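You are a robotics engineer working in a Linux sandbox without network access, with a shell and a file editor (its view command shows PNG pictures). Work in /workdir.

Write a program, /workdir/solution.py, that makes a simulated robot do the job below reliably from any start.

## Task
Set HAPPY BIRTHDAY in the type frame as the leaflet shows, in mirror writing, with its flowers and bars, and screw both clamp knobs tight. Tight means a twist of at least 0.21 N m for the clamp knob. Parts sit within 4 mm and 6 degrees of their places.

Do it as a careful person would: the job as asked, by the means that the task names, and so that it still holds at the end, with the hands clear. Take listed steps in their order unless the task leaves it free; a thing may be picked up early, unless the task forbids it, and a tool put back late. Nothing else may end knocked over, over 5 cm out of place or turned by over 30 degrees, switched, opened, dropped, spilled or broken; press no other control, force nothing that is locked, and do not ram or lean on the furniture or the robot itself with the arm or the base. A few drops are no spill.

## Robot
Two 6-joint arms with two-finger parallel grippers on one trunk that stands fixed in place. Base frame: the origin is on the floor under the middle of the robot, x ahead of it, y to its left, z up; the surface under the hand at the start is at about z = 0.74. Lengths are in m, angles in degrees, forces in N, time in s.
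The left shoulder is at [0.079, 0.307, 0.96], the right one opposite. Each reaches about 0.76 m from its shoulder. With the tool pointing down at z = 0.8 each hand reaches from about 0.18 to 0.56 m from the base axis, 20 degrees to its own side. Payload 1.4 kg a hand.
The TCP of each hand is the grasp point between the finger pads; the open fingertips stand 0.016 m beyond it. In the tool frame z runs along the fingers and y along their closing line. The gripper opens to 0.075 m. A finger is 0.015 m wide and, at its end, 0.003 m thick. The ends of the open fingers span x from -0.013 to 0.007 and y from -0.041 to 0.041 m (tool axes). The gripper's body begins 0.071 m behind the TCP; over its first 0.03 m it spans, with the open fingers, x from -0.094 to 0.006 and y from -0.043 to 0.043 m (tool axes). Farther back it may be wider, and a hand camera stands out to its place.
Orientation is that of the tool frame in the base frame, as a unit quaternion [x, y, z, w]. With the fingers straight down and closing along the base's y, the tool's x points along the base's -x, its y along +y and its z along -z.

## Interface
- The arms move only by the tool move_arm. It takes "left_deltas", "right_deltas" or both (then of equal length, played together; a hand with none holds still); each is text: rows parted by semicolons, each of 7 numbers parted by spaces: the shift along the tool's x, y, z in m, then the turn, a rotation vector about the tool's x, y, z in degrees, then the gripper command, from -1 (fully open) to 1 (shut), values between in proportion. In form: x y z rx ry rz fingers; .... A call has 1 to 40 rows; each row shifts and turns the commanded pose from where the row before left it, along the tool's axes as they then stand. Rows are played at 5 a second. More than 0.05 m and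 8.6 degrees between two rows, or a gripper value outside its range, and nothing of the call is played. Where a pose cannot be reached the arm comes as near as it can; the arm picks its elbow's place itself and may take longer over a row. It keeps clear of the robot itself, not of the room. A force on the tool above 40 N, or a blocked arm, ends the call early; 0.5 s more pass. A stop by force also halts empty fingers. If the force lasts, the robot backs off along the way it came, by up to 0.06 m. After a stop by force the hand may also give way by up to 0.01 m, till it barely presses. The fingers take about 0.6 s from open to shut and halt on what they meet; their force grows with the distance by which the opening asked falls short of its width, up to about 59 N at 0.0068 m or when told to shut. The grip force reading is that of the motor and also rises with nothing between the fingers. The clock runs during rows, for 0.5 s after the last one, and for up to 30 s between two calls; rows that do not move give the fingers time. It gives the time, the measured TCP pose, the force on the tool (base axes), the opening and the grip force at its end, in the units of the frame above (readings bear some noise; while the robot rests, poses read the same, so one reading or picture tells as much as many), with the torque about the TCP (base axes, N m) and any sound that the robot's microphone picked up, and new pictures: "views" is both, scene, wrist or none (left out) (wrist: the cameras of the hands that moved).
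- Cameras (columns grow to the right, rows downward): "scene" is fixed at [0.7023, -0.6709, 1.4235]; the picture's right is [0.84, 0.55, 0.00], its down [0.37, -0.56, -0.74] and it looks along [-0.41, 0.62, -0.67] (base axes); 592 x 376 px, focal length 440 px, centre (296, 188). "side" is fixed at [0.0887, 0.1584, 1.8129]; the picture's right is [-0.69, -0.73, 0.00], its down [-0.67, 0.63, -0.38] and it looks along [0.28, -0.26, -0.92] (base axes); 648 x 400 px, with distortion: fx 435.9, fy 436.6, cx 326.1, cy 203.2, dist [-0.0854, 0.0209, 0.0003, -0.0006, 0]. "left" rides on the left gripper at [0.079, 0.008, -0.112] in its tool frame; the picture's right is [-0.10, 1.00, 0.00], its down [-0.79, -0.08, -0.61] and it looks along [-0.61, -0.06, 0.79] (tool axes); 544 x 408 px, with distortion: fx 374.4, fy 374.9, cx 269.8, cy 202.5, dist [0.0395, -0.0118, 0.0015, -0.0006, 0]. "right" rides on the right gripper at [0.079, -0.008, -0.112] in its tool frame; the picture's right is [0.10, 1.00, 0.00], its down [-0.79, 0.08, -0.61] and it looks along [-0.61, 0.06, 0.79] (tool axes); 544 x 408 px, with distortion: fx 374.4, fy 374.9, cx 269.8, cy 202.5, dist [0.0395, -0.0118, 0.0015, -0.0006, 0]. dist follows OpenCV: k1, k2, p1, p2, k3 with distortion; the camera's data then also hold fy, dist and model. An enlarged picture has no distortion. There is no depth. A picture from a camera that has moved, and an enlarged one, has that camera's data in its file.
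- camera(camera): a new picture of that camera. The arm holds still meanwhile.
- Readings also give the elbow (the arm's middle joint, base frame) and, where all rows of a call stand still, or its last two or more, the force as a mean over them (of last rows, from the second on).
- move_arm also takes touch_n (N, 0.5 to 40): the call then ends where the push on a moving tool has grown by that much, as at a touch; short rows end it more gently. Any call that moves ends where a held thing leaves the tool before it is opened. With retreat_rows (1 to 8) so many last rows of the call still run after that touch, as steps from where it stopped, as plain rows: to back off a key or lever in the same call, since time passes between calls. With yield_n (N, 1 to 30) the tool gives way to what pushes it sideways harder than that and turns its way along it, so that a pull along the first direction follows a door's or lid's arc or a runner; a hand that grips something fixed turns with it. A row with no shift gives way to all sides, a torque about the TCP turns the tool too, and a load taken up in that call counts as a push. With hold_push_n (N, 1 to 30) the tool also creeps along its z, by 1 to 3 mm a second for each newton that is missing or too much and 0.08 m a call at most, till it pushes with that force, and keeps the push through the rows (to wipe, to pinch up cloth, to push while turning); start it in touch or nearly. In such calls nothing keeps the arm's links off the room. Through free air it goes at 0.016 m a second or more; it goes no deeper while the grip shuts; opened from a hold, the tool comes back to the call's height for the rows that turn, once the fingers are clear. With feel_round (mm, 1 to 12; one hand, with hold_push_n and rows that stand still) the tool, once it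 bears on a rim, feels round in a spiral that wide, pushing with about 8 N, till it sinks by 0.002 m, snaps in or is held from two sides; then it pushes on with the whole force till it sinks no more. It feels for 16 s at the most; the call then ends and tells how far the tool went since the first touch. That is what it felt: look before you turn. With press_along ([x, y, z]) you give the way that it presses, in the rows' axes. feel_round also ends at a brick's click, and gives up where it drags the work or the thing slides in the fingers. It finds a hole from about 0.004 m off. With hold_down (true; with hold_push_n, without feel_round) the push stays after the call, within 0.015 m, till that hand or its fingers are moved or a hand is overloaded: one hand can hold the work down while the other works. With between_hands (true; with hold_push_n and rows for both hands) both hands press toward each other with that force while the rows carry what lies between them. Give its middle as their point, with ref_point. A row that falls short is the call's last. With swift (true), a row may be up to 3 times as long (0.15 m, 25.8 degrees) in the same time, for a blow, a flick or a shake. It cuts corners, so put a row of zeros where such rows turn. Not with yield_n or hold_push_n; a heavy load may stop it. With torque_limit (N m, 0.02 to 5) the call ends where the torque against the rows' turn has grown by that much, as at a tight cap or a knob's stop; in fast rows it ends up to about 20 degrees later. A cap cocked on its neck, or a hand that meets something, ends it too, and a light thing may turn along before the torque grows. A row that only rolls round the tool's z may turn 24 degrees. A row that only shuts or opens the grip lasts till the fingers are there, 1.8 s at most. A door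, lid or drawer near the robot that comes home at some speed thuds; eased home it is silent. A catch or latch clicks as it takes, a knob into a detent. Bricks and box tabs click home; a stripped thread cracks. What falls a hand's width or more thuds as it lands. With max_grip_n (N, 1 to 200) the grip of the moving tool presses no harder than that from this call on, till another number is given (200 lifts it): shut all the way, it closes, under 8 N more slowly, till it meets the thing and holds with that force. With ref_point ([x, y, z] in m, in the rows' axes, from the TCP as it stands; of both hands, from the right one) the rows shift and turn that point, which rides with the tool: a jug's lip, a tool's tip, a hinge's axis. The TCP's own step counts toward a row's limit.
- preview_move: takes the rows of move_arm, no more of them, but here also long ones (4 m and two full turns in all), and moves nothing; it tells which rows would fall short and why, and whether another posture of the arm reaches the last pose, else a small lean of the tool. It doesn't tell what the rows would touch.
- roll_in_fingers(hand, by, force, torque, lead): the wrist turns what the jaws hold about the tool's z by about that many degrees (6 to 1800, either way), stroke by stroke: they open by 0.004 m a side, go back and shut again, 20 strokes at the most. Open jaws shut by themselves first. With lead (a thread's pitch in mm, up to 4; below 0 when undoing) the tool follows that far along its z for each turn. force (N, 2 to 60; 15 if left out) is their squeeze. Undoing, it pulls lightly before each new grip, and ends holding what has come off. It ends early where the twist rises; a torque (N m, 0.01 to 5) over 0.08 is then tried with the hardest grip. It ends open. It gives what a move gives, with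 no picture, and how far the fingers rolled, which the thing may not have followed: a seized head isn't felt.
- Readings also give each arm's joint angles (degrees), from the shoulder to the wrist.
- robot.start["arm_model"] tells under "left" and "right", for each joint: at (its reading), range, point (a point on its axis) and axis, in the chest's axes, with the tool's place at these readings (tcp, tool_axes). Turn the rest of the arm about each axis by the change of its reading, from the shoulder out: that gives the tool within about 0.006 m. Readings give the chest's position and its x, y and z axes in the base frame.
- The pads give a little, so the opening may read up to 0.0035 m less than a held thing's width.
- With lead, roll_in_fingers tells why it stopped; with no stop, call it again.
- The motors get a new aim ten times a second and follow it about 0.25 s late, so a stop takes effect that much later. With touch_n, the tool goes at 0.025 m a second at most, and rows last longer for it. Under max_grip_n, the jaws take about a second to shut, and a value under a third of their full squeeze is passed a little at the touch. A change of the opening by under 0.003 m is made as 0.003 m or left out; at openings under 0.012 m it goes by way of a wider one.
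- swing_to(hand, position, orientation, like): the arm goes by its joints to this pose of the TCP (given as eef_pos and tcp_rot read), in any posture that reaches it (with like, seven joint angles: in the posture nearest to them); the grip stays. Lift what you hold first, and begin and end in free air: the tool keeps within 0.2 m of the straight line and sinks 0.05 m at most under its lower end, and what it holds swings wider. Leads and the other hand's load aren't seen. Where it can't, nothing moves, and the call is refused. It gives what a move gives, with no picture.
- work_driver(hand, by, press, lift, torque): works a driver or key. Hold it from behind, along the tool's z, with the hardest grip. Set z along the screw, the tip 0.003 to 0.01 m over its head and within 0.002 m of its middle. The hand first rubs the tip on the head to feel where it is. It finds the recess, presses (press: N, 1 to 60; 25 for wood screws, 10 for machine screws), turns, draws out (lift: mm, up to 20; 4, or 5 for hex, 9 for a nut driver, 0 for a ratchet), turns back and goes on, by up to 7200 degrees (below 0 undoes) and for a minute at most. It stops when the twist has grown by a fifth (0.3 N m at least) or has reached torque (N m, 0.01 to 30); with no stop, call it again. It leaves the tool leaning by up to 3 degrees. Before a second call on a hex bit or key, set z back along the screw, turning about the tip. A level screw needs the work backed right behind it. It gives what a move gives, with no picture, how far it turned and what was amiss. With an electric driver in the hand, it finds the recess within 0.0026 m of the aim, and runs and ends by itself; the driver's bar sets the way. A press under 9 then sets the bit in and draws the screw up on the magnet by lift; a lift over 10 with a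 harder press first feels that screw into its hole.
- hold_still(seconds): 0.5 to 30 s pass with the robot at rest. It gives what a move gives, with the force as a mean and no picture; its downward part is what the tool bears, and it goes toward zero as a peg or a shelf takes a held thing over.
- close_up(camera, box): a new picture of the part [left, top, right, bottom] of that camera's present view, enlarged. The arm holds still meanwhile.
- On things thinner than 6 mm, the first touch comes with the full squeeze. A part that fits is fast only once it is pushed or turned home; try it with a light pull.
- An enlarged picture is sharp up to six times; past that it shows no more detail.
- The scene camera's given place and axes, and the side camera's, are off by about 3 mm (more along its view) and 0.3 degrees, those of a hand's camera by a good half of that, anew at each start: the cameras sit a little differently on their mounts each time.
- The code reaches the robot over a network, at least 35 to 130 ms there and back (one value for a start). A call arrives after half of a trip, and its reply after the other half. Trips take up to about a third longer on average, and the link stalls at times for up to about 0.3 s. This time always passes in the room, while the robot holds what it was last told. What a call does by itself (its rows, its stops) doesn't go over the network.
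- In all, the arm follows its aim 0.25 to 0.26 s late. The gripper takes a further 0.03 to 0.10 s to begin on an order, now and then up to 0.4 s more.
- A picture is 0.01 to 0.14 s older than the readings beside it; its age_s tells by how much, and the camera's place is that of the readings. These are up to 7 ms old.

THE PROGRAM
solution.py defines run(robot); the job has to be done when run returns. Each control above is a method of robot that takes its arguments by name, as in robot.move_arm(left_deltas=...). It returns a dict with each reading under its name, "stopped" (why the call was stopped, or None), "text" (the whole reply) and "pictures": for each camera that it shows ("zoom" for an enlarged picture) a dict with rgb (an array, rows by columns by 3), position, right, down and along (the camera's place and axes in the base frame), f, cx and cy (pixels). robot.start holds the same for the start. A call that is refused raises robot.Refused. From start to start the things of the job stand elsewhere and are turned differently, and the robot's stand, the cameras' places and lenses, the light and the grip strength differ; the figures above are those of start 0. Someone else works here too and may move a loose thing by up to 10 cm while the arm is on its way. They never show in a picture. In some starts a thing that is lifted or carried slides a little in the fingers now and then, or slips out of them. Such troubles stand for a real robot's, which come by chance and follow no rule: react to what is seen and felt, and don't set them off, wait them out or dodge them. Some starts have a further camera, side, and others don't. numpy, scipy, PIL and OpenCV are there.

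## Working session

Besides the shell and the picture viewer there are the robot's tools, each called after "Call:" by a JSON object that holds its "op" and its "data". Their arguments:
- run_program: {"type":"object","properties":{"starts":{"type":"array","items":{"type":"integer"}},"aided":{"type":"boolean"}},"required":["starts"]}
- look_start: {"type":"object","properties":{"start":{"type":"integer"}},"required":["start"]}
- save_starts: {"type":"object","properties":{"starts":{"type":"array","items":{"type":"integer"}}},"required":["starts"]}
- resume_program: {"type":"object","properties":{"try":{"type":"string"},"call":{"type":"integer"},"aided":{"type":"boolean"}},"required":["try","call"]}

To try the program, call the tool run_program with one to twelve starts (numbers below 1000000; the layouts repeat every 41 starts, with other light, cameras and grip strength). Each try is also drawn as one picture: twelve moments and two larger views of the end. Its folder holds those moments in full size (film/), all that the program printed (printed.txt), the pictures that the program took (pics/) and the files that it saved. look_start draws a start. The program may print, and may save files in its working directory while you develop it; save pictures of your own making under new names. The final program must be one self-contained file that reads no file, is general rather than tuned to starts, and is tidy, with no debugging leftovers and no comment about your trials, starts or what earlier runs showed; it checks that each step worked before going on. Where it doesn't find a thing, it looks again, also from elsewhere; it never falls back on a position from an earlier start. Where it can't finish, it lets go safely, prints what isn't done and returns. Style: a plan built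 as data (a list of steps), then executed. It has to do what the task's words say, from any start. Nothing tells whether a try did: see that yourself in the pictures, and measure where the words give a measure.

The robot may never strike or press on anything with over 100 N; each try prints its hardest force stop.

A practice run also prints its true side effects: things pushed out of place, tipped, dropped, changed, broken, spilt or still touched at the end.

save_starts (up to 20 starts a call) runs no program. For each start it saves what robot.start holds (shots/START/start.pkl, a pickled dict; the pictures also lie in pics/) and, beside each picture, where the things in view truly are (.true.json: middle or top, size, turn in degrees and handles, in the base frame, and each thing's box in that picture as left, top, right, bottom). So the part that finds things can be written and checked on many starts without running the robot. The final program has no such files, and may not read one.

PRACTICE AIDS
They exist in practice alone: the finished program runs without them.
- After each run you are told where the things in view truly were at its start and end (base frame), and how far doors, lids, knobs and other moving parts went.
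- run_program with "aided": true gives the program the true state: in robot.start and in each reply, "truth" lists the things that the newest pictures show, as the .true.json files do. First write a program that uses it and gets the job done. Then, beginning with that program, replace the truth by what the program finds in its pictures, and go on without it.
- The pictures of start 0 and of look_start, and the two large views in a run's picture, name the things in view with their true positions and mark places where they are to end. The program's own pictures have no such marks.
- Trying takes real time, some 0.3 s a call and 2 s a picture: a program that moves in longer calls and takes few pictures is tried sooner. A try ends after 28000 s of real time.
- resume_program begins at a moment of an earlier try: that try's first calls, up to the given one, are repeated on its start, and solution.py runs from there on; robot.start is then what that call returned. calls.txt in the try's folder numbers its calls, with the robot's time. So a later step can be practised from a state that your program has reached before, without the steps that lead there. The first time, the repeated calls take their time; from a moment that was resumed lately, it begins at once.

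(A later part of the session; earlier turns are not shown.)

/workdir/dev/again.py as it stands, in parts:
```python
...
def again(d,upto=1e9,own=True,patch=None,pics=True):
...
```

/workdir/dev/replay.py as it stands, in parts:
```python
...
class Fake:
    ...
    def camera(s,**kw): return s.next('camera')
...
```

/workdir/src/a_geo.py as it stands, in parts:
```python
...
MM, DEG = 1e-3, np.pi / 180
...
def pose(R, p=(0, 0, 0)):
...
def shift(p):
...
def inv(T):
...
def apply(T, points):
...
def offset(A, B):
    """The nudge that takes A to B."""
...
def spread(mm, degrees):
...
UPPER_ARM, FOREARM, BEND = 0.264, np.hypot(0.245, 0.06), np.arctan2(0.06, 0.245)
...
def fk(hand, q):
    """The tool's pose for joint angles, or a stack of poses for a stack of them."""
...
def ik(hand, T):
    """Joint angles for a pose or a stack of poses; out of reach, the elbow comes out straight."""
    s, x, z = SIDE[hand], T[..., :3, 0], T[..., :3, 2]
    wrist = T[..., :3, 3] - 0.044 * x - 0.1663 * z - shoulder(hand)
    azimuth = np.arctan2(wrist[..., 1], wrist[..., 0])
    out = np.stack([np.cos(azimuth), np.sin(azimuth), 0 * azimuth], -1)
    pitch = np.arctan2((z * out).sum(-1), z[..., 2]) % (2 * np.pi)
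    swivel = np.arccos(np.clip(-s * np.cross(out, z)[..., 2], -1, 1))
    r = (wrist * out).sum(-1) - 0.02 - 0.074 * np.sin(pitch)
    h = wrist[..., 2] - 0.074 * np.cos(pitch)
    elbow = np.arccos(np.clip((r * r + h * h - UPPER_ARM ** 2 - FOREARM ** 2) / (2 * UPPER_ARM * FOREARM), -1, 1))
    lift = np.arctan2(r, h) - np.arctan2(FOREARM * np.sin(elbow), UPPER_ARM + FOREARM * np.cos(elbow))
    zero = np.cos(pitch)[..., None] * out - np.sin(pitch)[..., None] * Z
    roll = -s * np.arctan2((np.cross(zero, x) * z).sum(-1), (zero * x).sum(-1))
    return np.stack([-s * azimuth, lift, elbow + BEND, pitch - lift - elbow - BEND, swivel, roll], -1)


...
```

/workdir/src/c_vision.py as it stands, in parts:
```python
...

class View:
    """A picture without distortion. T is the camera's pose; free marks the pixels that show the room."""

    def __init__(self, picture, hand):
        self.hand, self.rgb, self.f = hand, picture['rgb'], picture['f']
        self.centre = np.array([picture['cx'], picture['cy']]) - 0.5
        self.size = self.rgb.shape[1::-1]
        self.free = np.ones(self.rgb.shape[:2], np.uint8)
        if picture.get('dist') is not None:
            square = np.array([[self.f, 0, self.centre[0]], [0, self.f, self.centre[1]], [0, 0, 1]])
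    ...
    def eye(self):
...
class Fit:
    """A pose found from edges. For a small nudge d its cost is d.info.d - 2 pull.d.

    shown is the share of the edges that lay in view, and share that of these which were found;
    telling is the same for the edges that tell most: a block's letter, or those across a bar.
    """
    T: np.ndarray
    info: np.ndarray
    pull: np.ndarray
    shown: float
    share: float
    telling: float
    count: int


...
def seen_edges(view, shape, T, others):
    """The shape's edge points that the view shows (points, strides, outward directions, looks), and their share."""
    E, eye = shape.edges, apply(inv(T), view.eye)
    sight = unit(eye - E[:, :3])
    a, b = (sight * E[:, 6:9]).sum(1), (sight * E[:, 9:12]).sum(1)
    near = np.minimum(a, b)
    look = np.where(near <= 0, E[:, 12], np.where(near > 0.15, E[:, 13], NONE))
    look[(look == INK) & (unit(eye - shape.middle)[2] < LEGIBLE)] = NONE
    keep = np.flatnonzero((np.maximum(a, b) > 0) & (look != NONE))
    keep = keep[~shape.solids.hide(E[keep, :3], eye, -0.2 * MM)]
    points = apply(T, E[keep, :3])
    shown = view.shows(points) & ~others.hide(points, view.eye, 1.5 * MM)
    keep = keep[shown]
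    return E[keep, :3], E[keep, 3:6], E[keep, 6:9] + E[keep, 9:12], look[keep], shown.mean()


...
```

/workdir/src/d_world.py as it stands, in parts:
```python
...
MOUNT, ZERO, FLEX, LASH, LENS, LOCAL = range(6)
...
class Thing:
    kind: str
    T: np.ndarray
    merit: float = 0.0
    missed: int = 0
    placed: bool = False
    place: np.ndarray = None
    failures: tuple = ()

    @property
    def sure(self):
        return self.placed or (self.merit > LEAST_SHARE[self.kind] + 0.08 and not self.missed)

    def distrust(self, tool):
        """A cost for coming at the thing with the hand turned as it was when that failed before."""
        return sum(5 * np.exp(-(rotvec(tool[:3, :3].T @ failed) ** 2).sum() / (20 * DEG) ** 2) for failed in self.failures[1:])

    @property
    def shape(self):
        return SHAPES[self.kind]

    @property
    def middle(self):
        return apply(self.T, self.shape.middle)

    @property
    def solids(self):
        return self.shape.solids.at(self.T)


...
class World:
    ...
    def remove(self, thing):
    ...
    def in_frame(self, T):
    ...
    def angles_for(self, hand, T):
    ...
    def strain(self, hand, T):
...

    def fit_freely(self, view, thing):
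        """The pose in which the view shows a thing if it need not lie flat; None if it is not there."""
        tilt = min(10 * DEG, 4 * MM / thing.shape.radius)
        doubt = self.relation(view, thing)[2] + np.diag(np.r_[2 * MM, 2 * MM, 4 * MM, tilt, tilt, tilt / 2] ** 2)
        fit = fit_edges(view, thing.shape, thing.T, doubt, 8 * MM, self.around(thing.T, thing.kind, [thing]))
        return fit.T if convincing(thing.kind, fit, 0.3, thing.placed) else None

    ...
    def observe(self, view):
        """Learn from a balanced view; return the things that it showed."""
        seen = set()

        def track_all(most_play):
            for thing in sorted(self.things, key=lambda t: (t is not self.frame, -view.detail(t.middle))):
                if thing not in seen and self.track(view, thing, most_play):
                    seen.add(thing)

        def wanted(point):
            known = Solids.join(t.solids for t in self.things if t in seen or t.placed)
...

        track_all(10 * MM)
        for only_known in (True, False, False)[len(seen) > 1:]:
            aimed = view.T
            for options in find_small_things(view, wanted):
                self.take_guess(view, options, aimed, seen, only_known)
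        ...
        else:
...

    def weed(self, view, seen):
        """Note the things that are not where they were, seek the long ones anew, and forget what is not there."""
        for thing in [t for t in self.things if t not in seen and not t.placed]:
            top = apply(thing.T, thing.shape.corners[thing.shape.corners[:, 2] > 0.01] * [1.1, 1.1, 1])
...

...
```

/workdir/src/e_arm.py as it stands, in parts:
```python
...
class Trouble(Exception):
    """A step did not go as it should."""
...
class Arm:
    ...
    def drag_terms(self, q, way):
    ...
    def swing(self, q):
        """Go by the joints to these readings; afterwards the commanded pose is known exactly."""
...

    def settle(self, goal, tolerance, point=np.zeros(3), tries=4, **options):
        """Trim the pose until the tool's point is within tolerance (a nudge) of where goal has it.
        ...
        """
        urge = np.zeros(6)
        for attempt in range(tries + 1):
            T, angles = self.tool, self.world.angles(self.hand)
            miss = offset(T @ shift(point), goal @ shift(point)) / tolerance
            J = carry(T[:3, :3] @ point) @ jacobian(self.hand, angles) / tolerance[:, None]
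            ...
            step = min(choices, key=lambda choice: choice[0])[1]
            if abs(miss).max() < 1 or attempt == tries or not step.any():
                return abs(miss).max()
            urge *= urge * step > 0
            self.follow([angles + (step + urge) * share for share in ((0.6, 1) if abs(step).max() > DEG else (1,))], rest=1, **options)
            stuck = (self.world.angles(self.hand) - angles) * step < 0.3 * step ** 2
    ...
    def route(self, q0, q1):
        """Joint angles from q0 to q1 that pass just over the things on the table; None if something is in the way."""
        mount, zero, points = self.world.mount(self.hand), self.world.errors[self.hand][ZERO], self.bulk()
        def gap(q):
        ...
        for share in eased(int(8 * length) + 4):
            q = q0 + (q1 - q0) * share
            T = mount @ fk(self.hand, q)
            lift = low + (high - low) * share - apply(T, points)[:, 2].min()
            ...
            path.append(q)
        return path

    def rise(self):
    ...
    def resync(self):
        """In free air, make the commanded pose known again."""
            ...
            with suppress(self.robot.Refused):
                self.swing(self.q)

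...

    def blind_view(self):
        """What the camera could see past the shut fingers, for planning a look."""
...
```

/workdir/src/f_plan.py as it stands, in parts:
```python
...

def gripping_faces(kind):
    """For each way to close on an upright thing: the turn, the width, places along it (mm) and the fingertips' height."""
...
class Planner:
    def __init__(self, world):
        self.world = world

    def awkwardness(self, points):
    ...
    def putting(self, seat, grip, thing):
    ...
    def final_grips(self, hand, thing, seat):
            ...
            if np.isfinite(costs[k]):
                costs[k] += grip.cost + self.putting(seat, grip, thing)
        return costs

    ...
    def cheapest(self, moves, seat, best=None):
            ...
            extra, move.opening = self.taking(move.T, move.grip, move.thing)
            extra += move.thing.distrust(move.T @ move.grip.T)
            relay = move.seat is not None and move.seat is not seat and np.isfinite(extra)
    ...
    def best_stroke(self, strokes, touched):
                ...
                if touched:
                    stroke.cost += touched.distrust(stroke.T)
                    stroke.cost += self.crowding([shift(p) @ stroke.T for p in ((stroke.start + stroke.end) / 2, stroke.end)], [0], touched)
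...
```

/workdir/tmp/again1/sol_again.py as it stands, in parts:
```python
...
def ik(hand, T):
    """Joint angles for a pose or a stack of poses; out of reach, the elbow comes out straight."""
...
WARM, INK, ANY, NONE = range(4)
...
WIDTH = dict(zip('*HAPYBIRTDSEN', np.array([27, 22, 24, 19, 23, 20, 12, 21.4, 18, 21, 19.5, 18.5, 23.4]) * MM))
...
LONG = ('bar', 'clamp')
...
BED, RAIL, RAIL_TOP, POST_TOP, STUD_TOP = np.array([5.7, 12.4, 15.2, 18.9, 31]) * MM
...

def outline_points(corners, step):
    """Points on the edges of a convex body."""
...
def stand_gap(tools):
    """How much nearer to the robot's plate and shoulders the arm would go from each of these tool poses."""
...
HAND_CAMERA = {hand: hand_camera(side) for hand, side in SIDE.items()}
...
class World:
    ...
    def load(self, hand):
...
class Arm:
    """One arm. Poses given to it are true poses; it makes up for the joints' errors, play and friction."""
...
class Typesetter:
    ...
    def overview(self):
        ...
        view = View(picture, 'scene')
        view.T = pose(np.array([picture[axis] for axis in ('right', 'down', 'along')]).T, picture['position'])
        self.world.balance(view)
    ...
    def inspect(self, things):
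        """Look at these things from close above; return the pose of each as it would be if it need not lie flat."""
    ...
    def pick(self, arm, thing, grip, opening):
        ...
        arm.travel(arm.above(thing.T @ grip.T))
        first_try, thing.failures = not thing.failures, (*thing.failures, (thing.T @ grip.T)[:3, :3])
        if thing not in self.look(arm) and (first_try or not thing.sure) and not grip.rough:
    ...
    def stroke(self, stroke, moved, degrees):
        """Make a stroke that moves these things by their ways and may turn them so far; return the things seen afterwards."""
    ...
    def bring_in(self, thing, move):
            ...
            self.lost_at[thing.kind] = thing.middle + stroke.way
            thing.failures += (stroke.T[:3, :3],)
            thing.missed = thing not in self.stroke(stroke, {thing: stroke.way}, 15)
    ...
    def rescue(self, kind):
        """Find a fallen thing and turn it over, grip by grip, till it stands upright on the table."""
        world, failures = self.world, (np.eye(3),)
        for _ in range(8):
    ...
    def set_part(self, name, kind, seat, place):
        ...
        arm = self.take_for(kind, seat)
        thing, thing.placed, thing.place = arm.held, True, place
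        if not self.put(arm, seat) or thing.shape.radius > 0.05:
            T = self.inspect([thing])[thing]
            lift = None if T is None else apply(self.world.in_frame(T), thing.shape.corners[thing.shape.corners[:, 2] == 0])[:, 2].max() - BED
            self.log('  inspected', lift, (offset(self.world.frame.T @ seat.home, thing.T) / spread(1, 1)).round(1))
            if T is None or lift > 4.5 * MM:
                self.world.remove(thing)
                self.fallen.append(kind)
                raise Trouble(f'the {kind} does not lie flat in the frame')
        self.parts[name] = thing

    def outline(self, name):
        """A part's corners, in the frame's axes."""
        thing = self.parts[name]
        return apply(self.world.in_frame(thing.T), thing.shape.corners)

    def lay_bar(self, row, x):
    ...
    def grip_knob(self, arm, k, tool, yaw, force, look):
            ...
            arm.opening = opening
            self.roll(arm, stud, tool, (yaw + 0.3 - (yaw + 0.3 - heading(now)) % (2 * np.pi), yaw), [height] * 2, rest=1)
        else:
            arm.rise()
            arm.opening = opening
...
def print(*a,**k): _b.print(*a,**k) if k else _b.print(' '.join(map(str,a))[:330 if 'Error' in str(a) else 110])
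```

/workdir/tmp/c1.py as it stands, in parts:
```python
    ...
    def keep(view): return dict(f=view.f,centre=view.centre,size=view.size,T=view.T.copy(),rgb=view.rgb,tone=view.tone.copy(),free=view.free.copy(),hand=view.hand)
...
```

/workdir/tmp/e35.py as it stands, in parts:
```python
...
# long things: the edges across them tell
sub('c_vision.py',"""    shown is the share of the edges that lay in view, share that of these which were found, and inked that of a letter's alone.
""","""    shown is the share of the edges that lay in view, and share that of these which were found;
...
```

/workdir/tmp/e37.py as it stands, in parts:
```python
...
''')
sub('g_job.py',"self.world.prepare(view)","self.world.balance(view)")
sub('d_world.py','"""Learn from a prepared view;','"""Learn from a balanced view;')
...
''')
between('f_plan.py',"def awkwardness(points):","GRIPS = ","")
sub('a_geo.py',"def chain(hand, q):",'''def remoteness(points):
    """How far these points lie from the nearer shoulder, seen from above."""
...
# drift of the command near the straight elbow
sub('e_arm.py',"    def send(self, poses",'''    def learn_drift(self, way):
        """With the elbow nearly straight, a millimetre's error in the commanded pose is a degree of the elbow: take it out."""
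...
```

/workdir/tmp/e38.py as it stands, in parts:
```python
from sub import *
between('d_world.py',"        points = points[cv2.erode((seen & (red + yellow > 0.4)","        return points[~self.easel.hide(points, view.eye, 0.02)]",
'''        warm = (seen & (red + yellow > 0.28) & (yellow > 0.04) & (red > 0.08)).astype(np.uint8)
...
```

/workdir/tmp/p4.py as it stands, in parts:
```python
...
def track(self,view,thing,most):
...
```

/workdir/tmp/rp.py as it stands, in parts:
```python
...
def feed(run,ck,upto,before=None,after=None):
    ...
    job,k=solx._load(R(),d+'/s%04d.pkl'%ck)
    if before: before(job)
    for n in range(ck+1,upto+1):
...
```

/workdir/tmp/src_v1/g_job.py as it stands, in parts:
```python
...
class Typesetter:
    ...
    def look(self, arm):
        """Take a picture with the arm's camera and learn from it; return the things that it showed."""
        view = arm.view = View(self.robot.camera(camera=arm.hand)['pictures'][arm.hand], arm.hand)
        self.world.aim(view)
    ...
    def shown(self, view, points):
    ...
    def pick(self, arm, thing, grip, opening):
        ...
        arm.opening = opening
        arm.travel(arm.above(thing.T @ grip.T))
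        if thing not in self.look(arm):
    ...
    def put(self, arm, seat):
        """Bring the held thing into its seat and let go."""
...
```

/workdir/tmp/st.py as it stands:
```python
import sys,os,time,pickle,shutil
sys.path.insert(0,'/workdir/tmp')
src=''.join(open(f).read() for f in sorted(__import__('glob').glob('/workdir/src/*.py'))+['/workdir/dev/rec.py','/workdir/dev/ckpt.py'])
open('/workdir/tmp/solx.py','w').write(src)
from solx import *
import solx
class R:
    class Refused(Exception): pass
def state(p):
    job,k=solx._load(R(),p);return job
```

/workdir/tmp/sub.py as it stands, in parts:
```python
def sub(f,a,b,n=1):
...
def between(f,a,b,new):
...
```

```bash
cd /workdir; python3 - <<'EOF'
import pickle,re,glob,collections
C=collections.Counter()
for d in sorted(glob.glob('/workdir/runs/030_*')):
  f=open(d+'/log.pkl','rb');pickle.load(f);n=0
  while True:
    try: name,kw,r=pickle.load(f)
    except EOFError: break
    n+=1
    if name=='move_arm':
        ls=[l for l in r['text'].split('\n') if not re.match(r'(clock|left_|right_|chest)',l)]
        for l in ls:
            C[re.sub(r'[-\d.]+','#',l)[:200]]+=1
            if d.endswith('11') and 600<n<713: print(n,l[:260])
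for k,v in C.most_common(8): print(v,repr(k))
EOF
cat > tmp/p10.py <<'EOF'
import sys,copy,pickle,numpy as np
sys.path.insert(0,'/workdir/dev')
import again
a,b=int(sys.argv[2]),int(sys.argv[3])
def patch(S):
    se=S.Arm.send
    def send(self,poses,*x,**k):
        se(self,poses,*x,**k)
        if self.robot.n>=a: print(self.robot.n,len(poses),self.opening,(self.q/S.DEG).round(0),((S.ik(self.hand,self.command)-self.q)/S.DEG).round(1),self.command_known,round(float(S.stand_gap(self.command)),3), np.round(np.array([S.ik(self.hand,p)[5] for p in poses]).min()/S.DEG) if poses else '')
    S.Arm.send=send
again.again('/workdir/runs/'+sys.argv[1],b,patch=patch,pics=False)
EOF
python3 tmp/p10.py 030_start11 668 698 | sed 's/  */ /g'
```

```text
601 right joints allow a turn about the tool's z of: [60.0, -170.0]
603 right joints allow a turn about the tool's z of: [50.0, -190.0]
606 right joints allow a turn about the tool's z of: [50.0, -190.0]
607 right joints allow a turn about the tool's z of: [10.0, -50.0]
609 right joints allow a turn about the tool's z of: [10.0, -70.0]
611 right joints allow a turn about the tool's z of: [10.0, -70.0]
612 right joints allow a turn about the tool's z of: [10.0, -50.0]
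614 right joints allow a turn about the tool's z of: [230.0, 0.0]
616 right joints allow a turn about the tool's z of: [230.0, 0.0]
618 right joints allow a turn about the tool's z of: [240.0, 0.0]
619 right joints allow a turn about the tool's z of: [230.0, 0.0]
621 right joints allow a turn about the tool's z of: [230.0, 0.0]
622 right joints allow a turn about the tool's z of: [0.0, -230.0]
623 right joints allow a turn about the tool's z of: [0.0, -230.0]
624 right joints allow a turn about the tool's z of: [0.0, -230.0]
625 right joints allow a turn about the tool's z of: [0.0, -230.0]
626 right joints allow a turn about the tool's z of: [240.0, 0.0]
628 right joints allow a turn about the tool's z of: [240.0, 0.0]
629 right joints allow a turn about the tool's z of: [160.0, -80.0]
630 right joints allow a turn about the tool's z of: [80.0, -160.0]
631 right joints allow a turn about the tool's z of: [0.0, -230.0]
632 right joints allow a turn about the tool's z of: [0.0, -230.0]
633 right joints allow a turn about the tool's z of: [240.0, 0.0]
634 right joints allow a turn about the tool's z of: [240.0, 0.0]
635 right joints allow a turn about the tool's z of: [240.0, 0.0]
636 right joints allow a turn about the tool's z of: [160.0, -80.0]
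637 right joints allow a turn about the tool's z of: [80.0, -160.0]
638 right joints allow a turn about the tool's z of: [0.0, -230.0]
639 right joints allow a turn about the tool's z of: [0.0, -230.0]
640 right joints allow a turn about the tool's z of: [240.0, 0.0]
642 right joints allow a turn about the tool's z of: [240.0, 0.0]
643 right joints allow a turn about the tool's z of: [160.0, -80.0]
644 right joints allow a turn about the tool's z of: [80.0, -160.0]
645 right joints allow a turn about the tool's z of: [0.0, -230.0]
646 right joints allow a turn about the tool's z of: [0.0, -230.0]
647 right joints allow a turn about the tool's z of: [240.0, 0.0]
648 right joints allow a turn about the tool's z of: [230.0, 0.0]
649 right joints allow a turn about the tool's z of: [230.0, 0.0]
650 right joints allow a turn about the tool's z of: [160.0, -80.0]
651 right joints allow a turn about the tool's z of: [80.0, -160.0]
652 right joints allow a turn about the tool's z of: [0.0, -230.0]
653 right joints allow a turn about the tool's z of: [0.0, -230.0]
654 right joints allow a turn about the tool's z of: [240.0, 0.0]
656 right joints allow a turn about the tool's z of: [240.0, 0.0]
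657 right joints allow a turn about the tool's z of: [230.0, 0.0]
658 right joints allow a turn about the tool's z of: [240.0, 0.0]
659 right joints allow a turn about the tool's z of: [230.0, 0.0]
660 right joints allow a turn about the tool's z of: [230.0, 0.0]
661 right joints allow a turn about the tool's z of: [160.0, -80.0]
662 right joints allow a turn about the tool's z of: [80.0, -160.0]
663 right joints allow a turn about the tool's z of: [0.0, -230.0]
664 right joints allow a turn about the tool's z of: [0.0, -230.0]
665 right joints allow a turn about the tool's z of: [240.0, 0.0]
666 right joints allow a turn about the tool's z of: [230.0, 0.0]
667 right joints allow a turn about the tool's z of: [230.0, 0.0]
668 right joints allow a turn about the tool's z of: [240.0, 0.0]
669 right joints allow a turn about the tool's z of: [240.0, 0.0]
670 right joints allow a turn about the tool's z of: [240.0, 0.0]
671 right joints allow a turn about the tool's z of: [160.0, -80.0]
672 right joints allow a turn about the tool's z of: [80.0, -160.0]
673 right joints allow a turn about the tool's z of: [0.0, -230.0]
674 right joints allow a turn about the tool's z of: [0.0, -230.0]
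675 right joints allow a turn about the tool's z of: [240.0, 0.0]
677 right joints allow a turn about the tool's z of: [240.0, 0.0]
678 right joints allow a turn about the tool's z of: [240.0, 0.0]
679 right joints allow a turn about the tool's z of: [230.0, 0.0]
680 right joints allow a turn about the tool's z of: [230.0, 0.0]
681 right joints allow a turn about the tool's z of: [230.0, 0.0]
682 right joints allow a turn about the tool's z of: [160.0, -80.0]
683 right joints allow a turn about the tool's z of: [80.0, -160.0]
684 right joints allow a turn about the tool's z of: [0.0, -230.0]
685 right joints allow a turn about the tool's z of: [0.0, -230.0]
686 right joints allow a turn about the tool's z of: [240.0, 0.0]
687 right joints allow a turn about the tool's z of: [230.0, 0.0]
688 right joints allow a turn about the tool's z of: [230.0, 0.0]
689 right joints allow a turn about the tool's z of: [230.0, 0.0]
690 right joints allow a turn about the tool's z of: [240.0, 0.0]
691 right joints allow a turn about the tool's z of: [240.0, 0.0]
692 right joints allow a turn about the tool's z of: [160.0, -80.0]
693 right joints allow a turn about the tool's z of: [80.0, -160.0]
694 right joints allow a turn about the tool's z of: [0.0, -230.0]
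695 right joints allow a turn about the tool's z of: [0.0, -230.0]
696 right joints allow a turn about the tool's z of: [240.0, 0.0]
698 right joints allow a turn about the tool's z of: [230.0, 0.0]
699 right joints allow a turn about the tool's z of: [230.0, 0.0]
700 right joints allow a turn about the tool's z of: [230.0, 0.0]
701 right joints allow a turn about the tool's z of: [230.0, 0.0]
702 right joints allow a turn about the tool's z of: [230.0, 0.0]
703 right joints allow a turn about the tool's z of: [160.0, -80.0]
704 right joints allow a turn about the tool's z of: [80.0, -160.0]
705 right joints allow a turn about the tool's z of: [80.0, -160.0]
706 right joints allow a turn about the tool's z of: [240.0, 0.0]
708 right joints allow a turn about the tool's z of: [230.0, 0.0]
709 right joints allow a turn about the tool's z of: [230.0, 0.0]
710 right joints allow a turn about the tool's z of: [230.0, 0.0]
711 right joints allow a turn about the tool's z of: [230.0, 0.0]
712 right joints allow a turn about the tool's z of: [230.0, 0.0]
1693 "left joints allow a turn about the tool's z of: [#, #]"
1424 "right joints allow a turn about the tool's z of: [#, #]"
2 "right hand out of reach, approached as far as the arm can: row # (row #: the arm can't take that pose from this posture; short by # m and # degrees)"
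1 "left hand out of reach, approached as far as the arm can: row # (row #: the arm can't take that pose from this posture; short by # m and # degrees)"
668 2 0.037000000000000005 [ 54. 48. 78. 54. 87. -112.] [ 0.3 -0.2 2. -1.9 -0.5 -0.2] False 0.092 -113.0
669 2 0.037000000000000005 [ 54. 48. 79. 54. 88. -112.] [ 0.1 -0.2 1.5 -1.1 -0.1 0.8] False 0.092 -112.0
670 0 0.0 [ 54. 48. 79. 54. 87. -112.] [ 0.1 -0.2 1.5 -0.8 0.1 1. ] False 0.092 
671 14 0.0 [ 52. 62. 52. 67. 88. -38.] [-0.1 0.1 1.5 -1.5 1.1 1.8] False 0.149 -112.0
672 14 0.0 [45. 62. 52. 66. 88. 33.] [-0.1 -3.5 3.6 -2.8 1.3 2.1] False 0.128 -37.0
673 14 0.0 [ 44. 48. 79. 53. 88. 108.] [ 0.5 -2.5 2. -1.7 0.9 2.5] False 0.15 33.0
674 0 0.037000000000000005 [ 44. 48. 79. 53. 89. 109.] [ 0.5 -2.4 2. -1.8 0.6 1.3] False 0.15 
675 34 0.037000000000000005 [ 54. 48. 78. 54. 88. -112.] [ 0.3 -2.4 2.4 -2.2 -0. -0.2] False 0.097 -113.0
677 2 0.037000000000000005 [ 53. 48. 77. 56. 87. -113.] [ 0.2 -0.4 0.9 -0.8 -0.5 0.3] False 0.095 -113.0
678 3 0.037000000000000005 [ 54. 48. 77. 55. 88. -112.] [ 0.7 -0.2 1.8 -1.8 0.9 1.3] False 0.093 -112.0
679 3 0.037000000000000005 [ 54. 48. 78. 55. 88. -112.] [ 0.9 -0.2 2.1 -1.8 0.7 1.2] False 0.087 -112.0
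680 3 0.037000000000000005 [ 54. 48. 78. 54. 88. -112.] [ 0.5 -0.3 1.3 -2.4 0.1 0.8] False 0.093 -111.0
681 0 0.0 [ 54. 48. 78. 54. 88. -112.] [ 0.6 -0.3 1.4 -2.1 0.3 0.9] False 0.093 
682 14 0.0 [ 52. 62. 52. 67. 88. -38.] [-0.1 0.4 1.3 -2.1 1.1 1.8] False 0.15 -111.0
683 14 0.0 [46. 62. 51. 67. 87. 33.] [-0.1 -3.6 4.2 -4.1 1.6 1.9] False 0.128 -37.0
684 14 0.0 [ 44. 48. 79. 53. 88. 108.] [ 0.5 -2.5 2.6 -2.2 1.5 2.3] False 0.15 33.0
685 0 0.037000000000000005 [ 44. 48. 79. 53. 87. 108.] [ 0.5 -2.6 2.6 -2.2 1.7 2.1] False 0.15 
686 34 0.037000000000000005 [ 54. 48. 78. 54. 88. -112.] [ 0.2 -2.5 2.7 -2.2 -0. -0.2] False 0.097 -113.0
687 2 0.037000000000000005 [ 54. 48. 78. 54. 88. -112.] [ 0.8 -0.3 1.4 -1.5 1.1 1.5] False 0.092 -112.0
688 2 0.037000000000000005 [ 54. 48. 78. 54. 88. -112.] [ 0.9 -0.2 1.9 -1.8 1. 1.3] False 0.088 -112.0
689 2 0.037000000000000005 [ 54. 48. 78. 54. 88. -112.] [ 0.3 -0.3 2.2 -2.3 0.1 0.9] False 0.092 -111.0
690 2 0.037000000000000005 [ 54. 48. 78. 54. 88. -112.] [ 0.2 -0.2 2.1 -2.2 0. -0. ] False 0.094 -112.0
691 0 0.0 [ 54. 48. 78. 54. 88. -112.] [ 0.2 -0.2 2.1 -2.2 0. 0.2] False 0.094 
692 14 0.0 [ 52. 63. 51. 67. 88. -38.] [-0. -0. 2.2 -2.5 1.1 1.8] False 0.149 -112.0
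693 14 0.0 [45. 62. 52. 66. 87. 33.] [ 0. -3.2 3.6 -3.3 1.7 2. ] False 0.127 -37.0
694 14 0.0 [ 44. 48. 79. 53. 88. 108.] [ 0.5 -2.5 2.7 -2.4 1.4 2.5] False 0.15 33.0
695 0 0.037000000000000005 [ 44. 48. 79. 53. 88. 109.] [ 0.5 -2.5 2.7 -2.4 0.7 1.3] False 0.15 
696 34 0.037000000000000005 [ 54. 48. 78. 54. 88. -113.] [ 0.5 -2.5 2.8 -2.5 0.5 0.2] False 0.098 -113.0
698 3 0.037000000000000005 [ 54. 48. 78. 54. 88. -113.] [ 0.9 -0.3 1.6 -1.3 1.2 1.7] False 0.094 -112.0
replay: upto
```

```bash
cd /workdir/tmp; cat > e39.py <<'EOF'
from sub import *
sub('a_geo.py','''; out of reach, the elbow comes out straight."""''','''; out of reach, the elbow comes out nearly straight."""''')
sub('a_geo.py',"(2 * UPPER_ARM * FOREARM), -1, 1))","(2 * UPPER_ARM * FOREARM), -1, np.cos(8 * DEG)))")
# shown
sub('c_vision.py','''    keep = keep[shown]
    return E[keep, :3], E[keep, 3:6], E[keep, 6:9] + E[keep, 9:12], look[keep], shown.mean()''',
'''    share, keep = max(shown.mean(), shown[look[keep] == INK].sum() / max((look[keep] == INK).sum(), 12)), keep[shown]
    return E[keep, :3], E[keep, 3:6], E[keep, 6:9] + E[keep, 9:12], look[keep], share''')
sub('c_vision.py',"shown is the share of the edges that lay in view,","shown is the share of the edges, or of the letter's, that lay in view,")
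# loose tracking
sub('d_world.py','''    def fit_freely(self, view, thing):''','''    def track_loosely(self, view, things, slots, doubt):
        """The things that can be tracked with this much more doubt about part of the state, which is kept only if there are any."""
        before = self.cov.copy()
        self.cov[slots, slots] += doubt ** 2
        found = {thing for thing in things if self.track(view, thing, 25 * MM)}
        self.cov = self.cov if found else before
        return found

    def fit_freely(self, view, thing):''')
sub('d_world.py','''        track_all(10 * MM)
''','''        track_all(10 * MM)
        if not seen:
            seen |= self.track_loosely(view, self.things, self.slots[view.hand].reshape(6, 6)[LOCAL, 3:5], 0.8 * DEG)
''')
sub('d_world.py','''        """Note the things that are not where they were, seek the long ones anew, and forget what is not there."""
''','''        """Seek the things that may have been nudged, note those that are gone, seek the long ones anew, and forget what is not there."""
        for thing in [t for t in self.things if seen and t not in seen and t.sure and (t.kind in WIDTH or not t.placed)]:
            seen |= self.track_loosely(view, [thing], self.slots[thing][[0, 1, 5]], np.array([1, 1, 0.7 / thing.shape.radius]) * 2.5 * MM)
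''')
# arm
sub('e_arm.py','''        urge = np.zeros(6)
        for attempt in range(tries + 1):
            T, angles''','''        urge = np.zeros(6)
        for attempt in itertools.count():
            self.resync()
            T, angles''')
sub('e_arm.py',"            if abs(miss).max() < 1 or attempt == tries or not step.any():","            if abs(miss).max() < (1 if attempt < 4 else 2) or attempt == 7 or not step.any():")
sub('e_arm.py',"point=np.zeros(3), tries=4, **options):","point):")
sub('e_arm.py',"else (1,))], rest=1, **options)","else (1,))], rest=1)")
sub('e_arm.py',"                self.swing(self.q)","                self.swing(self.q + (self.drag_terms(self.q, np.zeros(6)) * self.friction).sum(1))")
between('e_arm.py',"            q = q0 + (q1 - q0) * share\n            T = mount","        return path\n",
'''            T, height = mount @ fk(self.hand, q0 + (q1 - q0) * share), low + (high - low) * share
            arch = min(1, 8 * length * min(share, 1 - share)) * max(0, self.world.cruise + 12 * MM - height)
            for lift in height + np.array([arch, 0]) - apply(T, points)[:, 2].min():
                lifted = shift(lift * Z) @ T
                q = self.world.angles_for(self.hand, lifted if lift > 0 or np.isfinite(self.world.strain(self.hand, lifted)) else T)
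                if gap(q) > margin:
                    path.append(q)
                    break
            else:
                return None
''')
sub('e_arm.py',"that pass just over the things","that arch over the things")
sub('e_arm.py','''    def blind_view(self):''','''    def picture(self):
        """A picture from the hand's camera, once the arm is at rest."""
        for _ in range(3):
            picture = self.robot.camera(camera=self.hand)['pictures'][self.hand]
            if (abs(offset(fk(self.hand, self.q) @ HAND_CAMERA[self.hand], camera_pose(picture))) < spread(1.3, 0.25)).all():
                break
            self.send([], rest=2)
        return View(picture, self.hand)

    def blind_view(self):''')
sub('c_vision.py','''class View:
''','''def camera_pose(picture):
    return pose(np.array([picture[axis] for axis in ('right', 'down', 'along')]).T, picture['position'])


class View:
''')
sub('g_job.py',"View(self.robot.camera(camera=arm.hand)['pictures'][arm.hand], arm.hand)","arm.picture()")
sub('g_job.py',"        view.T = pose(np.array([picture[axis] for axis in ('right', 'down', 'along')]).T, picture['position'])","        view.T = camera_pose(picture)")
sub('g_job.py','''[height] * 2, rest=1)
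''','''[height] * 2, rest=1)
            arm.command_known = False
''')
# failed seat grips
sub('f_plan.py',"        self.world = world\n","        self.world, self.failed_grips = world, []\n")
sub('f_plan.py',"                costs[k] += grip.cost + self.putting(seat, grip, thing)\n","                costs[k] += grip.cost + self.putting(seat, grip, thing) + distrust(grip.T, self.failed_grips, 12 * DEG)\n")
between('d_world.py',"    def distrust(self, tool):","    @property\n    def shape","")
sub('f_plan.py',"def gripping_faces(kind):",'''def distrust(tool, failed, width=20 * DEG):
    """A cost for turning the hand much as it was in these poses, in which it failed."""
    return sum(5 * np.exp(-(offset(tool, T)[3:] ** 2).sum() / width ** 2) for T in failed)


def gripping_faces(kind):''')
sub('f_plan.py',"move.thing.distrust(move.T @ move.grip.T)","distrust(move.T @ move.grip.T, move.thing.failures[1:])")
sub('f_plan.py',"touched.distrust(stroke.T)","distrust(stroke.T, touched.failures[1:])")
sub('g_job.py',"(thing.T @ grip.T)[:3, :3])","thing.T @ grip.T)")
sub('g_job.py',"(stroke.T[:3, :3],)","(stroke.T,)")
sub('g_job.py',"(np.eye(3),)","(np.eye(4),)")
between('g_job.py',"        thing, thing.placed, thing.place = arm.held, True, place","    def outline",
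'''        thing, thing.placed, thing.place = arm.held, True, place
        self.planner.failed_grips.append(inv(arm.grasp))
        seen = self.put(arm, seat) and kind not in LONG
        if not (seen or self.lies_flat(thing) or self.lies_flat(thing)):
            self.world.remove(thing)
            self.fallen.append(kind)
            raise Trouble(f'the {kind} does not lie flat in the frame')
        self.parts[name], self.planner.failed_grips = thing, []

    def lies_flat(self, thing):
        """Whether a close look shows the thing flat on the frame's bed."""
        T, corners = self.inspect([thing])[thing], thing.shape.corners
        self.log('  inspected', T is not None and apply(self.world.in_frame(T), corners[corners[:, 2] == 0])[:, 2].max() - BED, (offset(thing.place, self.world.in_frame(thing.T)) / spread(1, 1)).round(1))
        return T is not None and apply(self.world.in_frame(T), corners[corners[:, 2] == 0])[:, 2].max() < BED + 4.5 * MM

''')
EOF
python3 e39.py; cd ..; grep -n "settle(" src/*.py; sh dev/build.sh dev/rec.py dev/ckpt.py dev/full.py; python3 tmp/p4.py 2>&1 | tail -22 | cut -c1-150
```

```text
src/e_arm.py:142:    def settle(self, goal, tolerance, point):
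src/g_job.py:181:        if arm.settle(thing.T @ grip.T, np.array([1.5, 1.5, 1.2, 2, 2, 2]) * spread(1, 1), TIP) > 4.5:
src/g_job.py:212:            miss = arm.settle(tool_at(T), tolerance * spread(1, 1) * (1 if T is seat.clear[-1] else 1.6), arm.grasp[:3, 3])
src/g_job.py:258:        if arm.settle(start, spread(1.5, 3), TIP) > 4:
src/g_job.py:521:        miss = arm.settle(world.frame.T @ flat(*stud, yaw, height) @ tool, np.array([1.8, 1.8, 1.8, 2, 2, 5]) * spread(1, 1), TIP)
call 282
Y True play 2.3 shown 1.00 share 0.96 tell 1.00 n 97 [ 0.6 -0.3  0.4  0.  -0.2  0.1] [523.9 209.7 740. ] -121.3
bar True play 2.3 shown 1.00 share 0.96 tell 0.80 n 130 [ 1.9  2.4 -0.4  0.1 -0.1 -0.3] [575.5 206.1 739.5] 91.5
call 284
Traceback (most recent call last):
  File "/workdir/tmp/p4.py", line 12, in <module>
    job=feed('030_start12',272,286)
  File "/workdir/tmp/rp.py", line 34, in feed
    job.robot.camera=lambda camera:r;print('call',n);seen=job.look(job.arms[kw['camera']])
                                                          ~~~~~~~~^^^^^^^^^^^^^^^^^^^^^^^^
  File "/workdir/tmp/solx.py", line 2527, in _look2
    seen=_look(self,arm,*a,**k);view=arm.view
  File "/workdir/tmp/solx.py", line 1885, in look
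    view = arm.view = arm.picture()
                      ~~~~~~~~~~~^^
  File "/workdir/tmp/solx.py", line 1421, in picture
    self.send([], rest=2)
    ~~~~~~~~~^^^^^^^^^^^^
  File "/workdir/tmp/solx.py", line 1259, in send
    self.read(self.robot.move_arm(**{self.hand + '_deltas': text}, **options))
              ^^^^^^^^^^^^^^^^^^^
AttributeError: 'R' object has no attribute 'move_arm'
```

```bash
cd /workdir; sed -i 's|^    if before: before(job)|    solx.Arm.picture=lambda s:View(s.robot.camera(s.hand)["pictures"][s.hand],s.hand)\n    if before: before(job)|' tmp/rp.py; python3 tmp/p4.py 2>&1 | tail -12 | cut -c1-150; cat > dev/t.sh <<'EOF'
#!/bin/sh
# troubles of all starts of a run
for d in /workdir/runs/$1_*; do echo "# $(basename $d) $(tail -1 $d/out.txt | cut -c1-11)"; grep -E "TROUBLE|proof|STOPPED|REFUSED|Error" $d/out.txt | sed 's/np.float64//g; s/TROUBLE //' | cut -c1-${W:-130} | head -${N:-12}; done
EOF
```

```text
bar True play 7.7 shown 0.60 share 0.94 tell 0.20 n 50 [-2.  -1.9 -1.7  0.2  0.1  0.5] [577.2 208.8 739.5] 91.0
call 282
Y True play 2.3 shown 1.00 share 0.96 tell 1.00 n 97 [ 0.6 -0.3  0.4  0.  -0.2  0.1] [523.9 209.7 740. ] -121.3
bar True play 2.3 shown 1.00 share 0.96 tell 0.80 n 130 [ 1.9  2.4 -0.4  0.1 -0.1 -0.3] [575.5 206.1 739.5] 91.5
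call 284
bar False play 2.4 shown 0.66 share 0.12 tell 0.15 n 7 [ 0.9  0.3  0.7  0.  -0.1  0. ] [576.7 208.2 739.5] 91.3
Y False play 2.0 shown 1.00 share 0.13 tell 0.30 n 18 [ 0.6  0.4  0.6 -0.  -0.1  0. ] [524.  209.7 739.9] -121.2
Y True play 10.9 shown 1.00 share 0.96 tell 0.97 n 101 [ 5.5  0.1  0.5 -0.2 -0.5 -0.1] [524.  209.7 739.9] -121.2
bar True play 2.1 shown 0.77 share 1.00 tell 0.20 n 68 [ 1.2 -0.3  0.5 -0.1 -0.  -0.1] [576.7 208.2 739.5] 91.3
call 286
bar True play 2.1 shown 0.58 share 0.93 tell 0.05 n 52 [ 2.9  0.4  0.   0.1 -0.6 -0.2] [577.1 208.2 739.5] 91.2
Y True play 1.7 shown 0.80 share 0.83 tell 0.83 n 69 [-0.5 -0.8  0.4 -0.2  0.2 -0.3] [524.  209.8 740. ] -121.3
```

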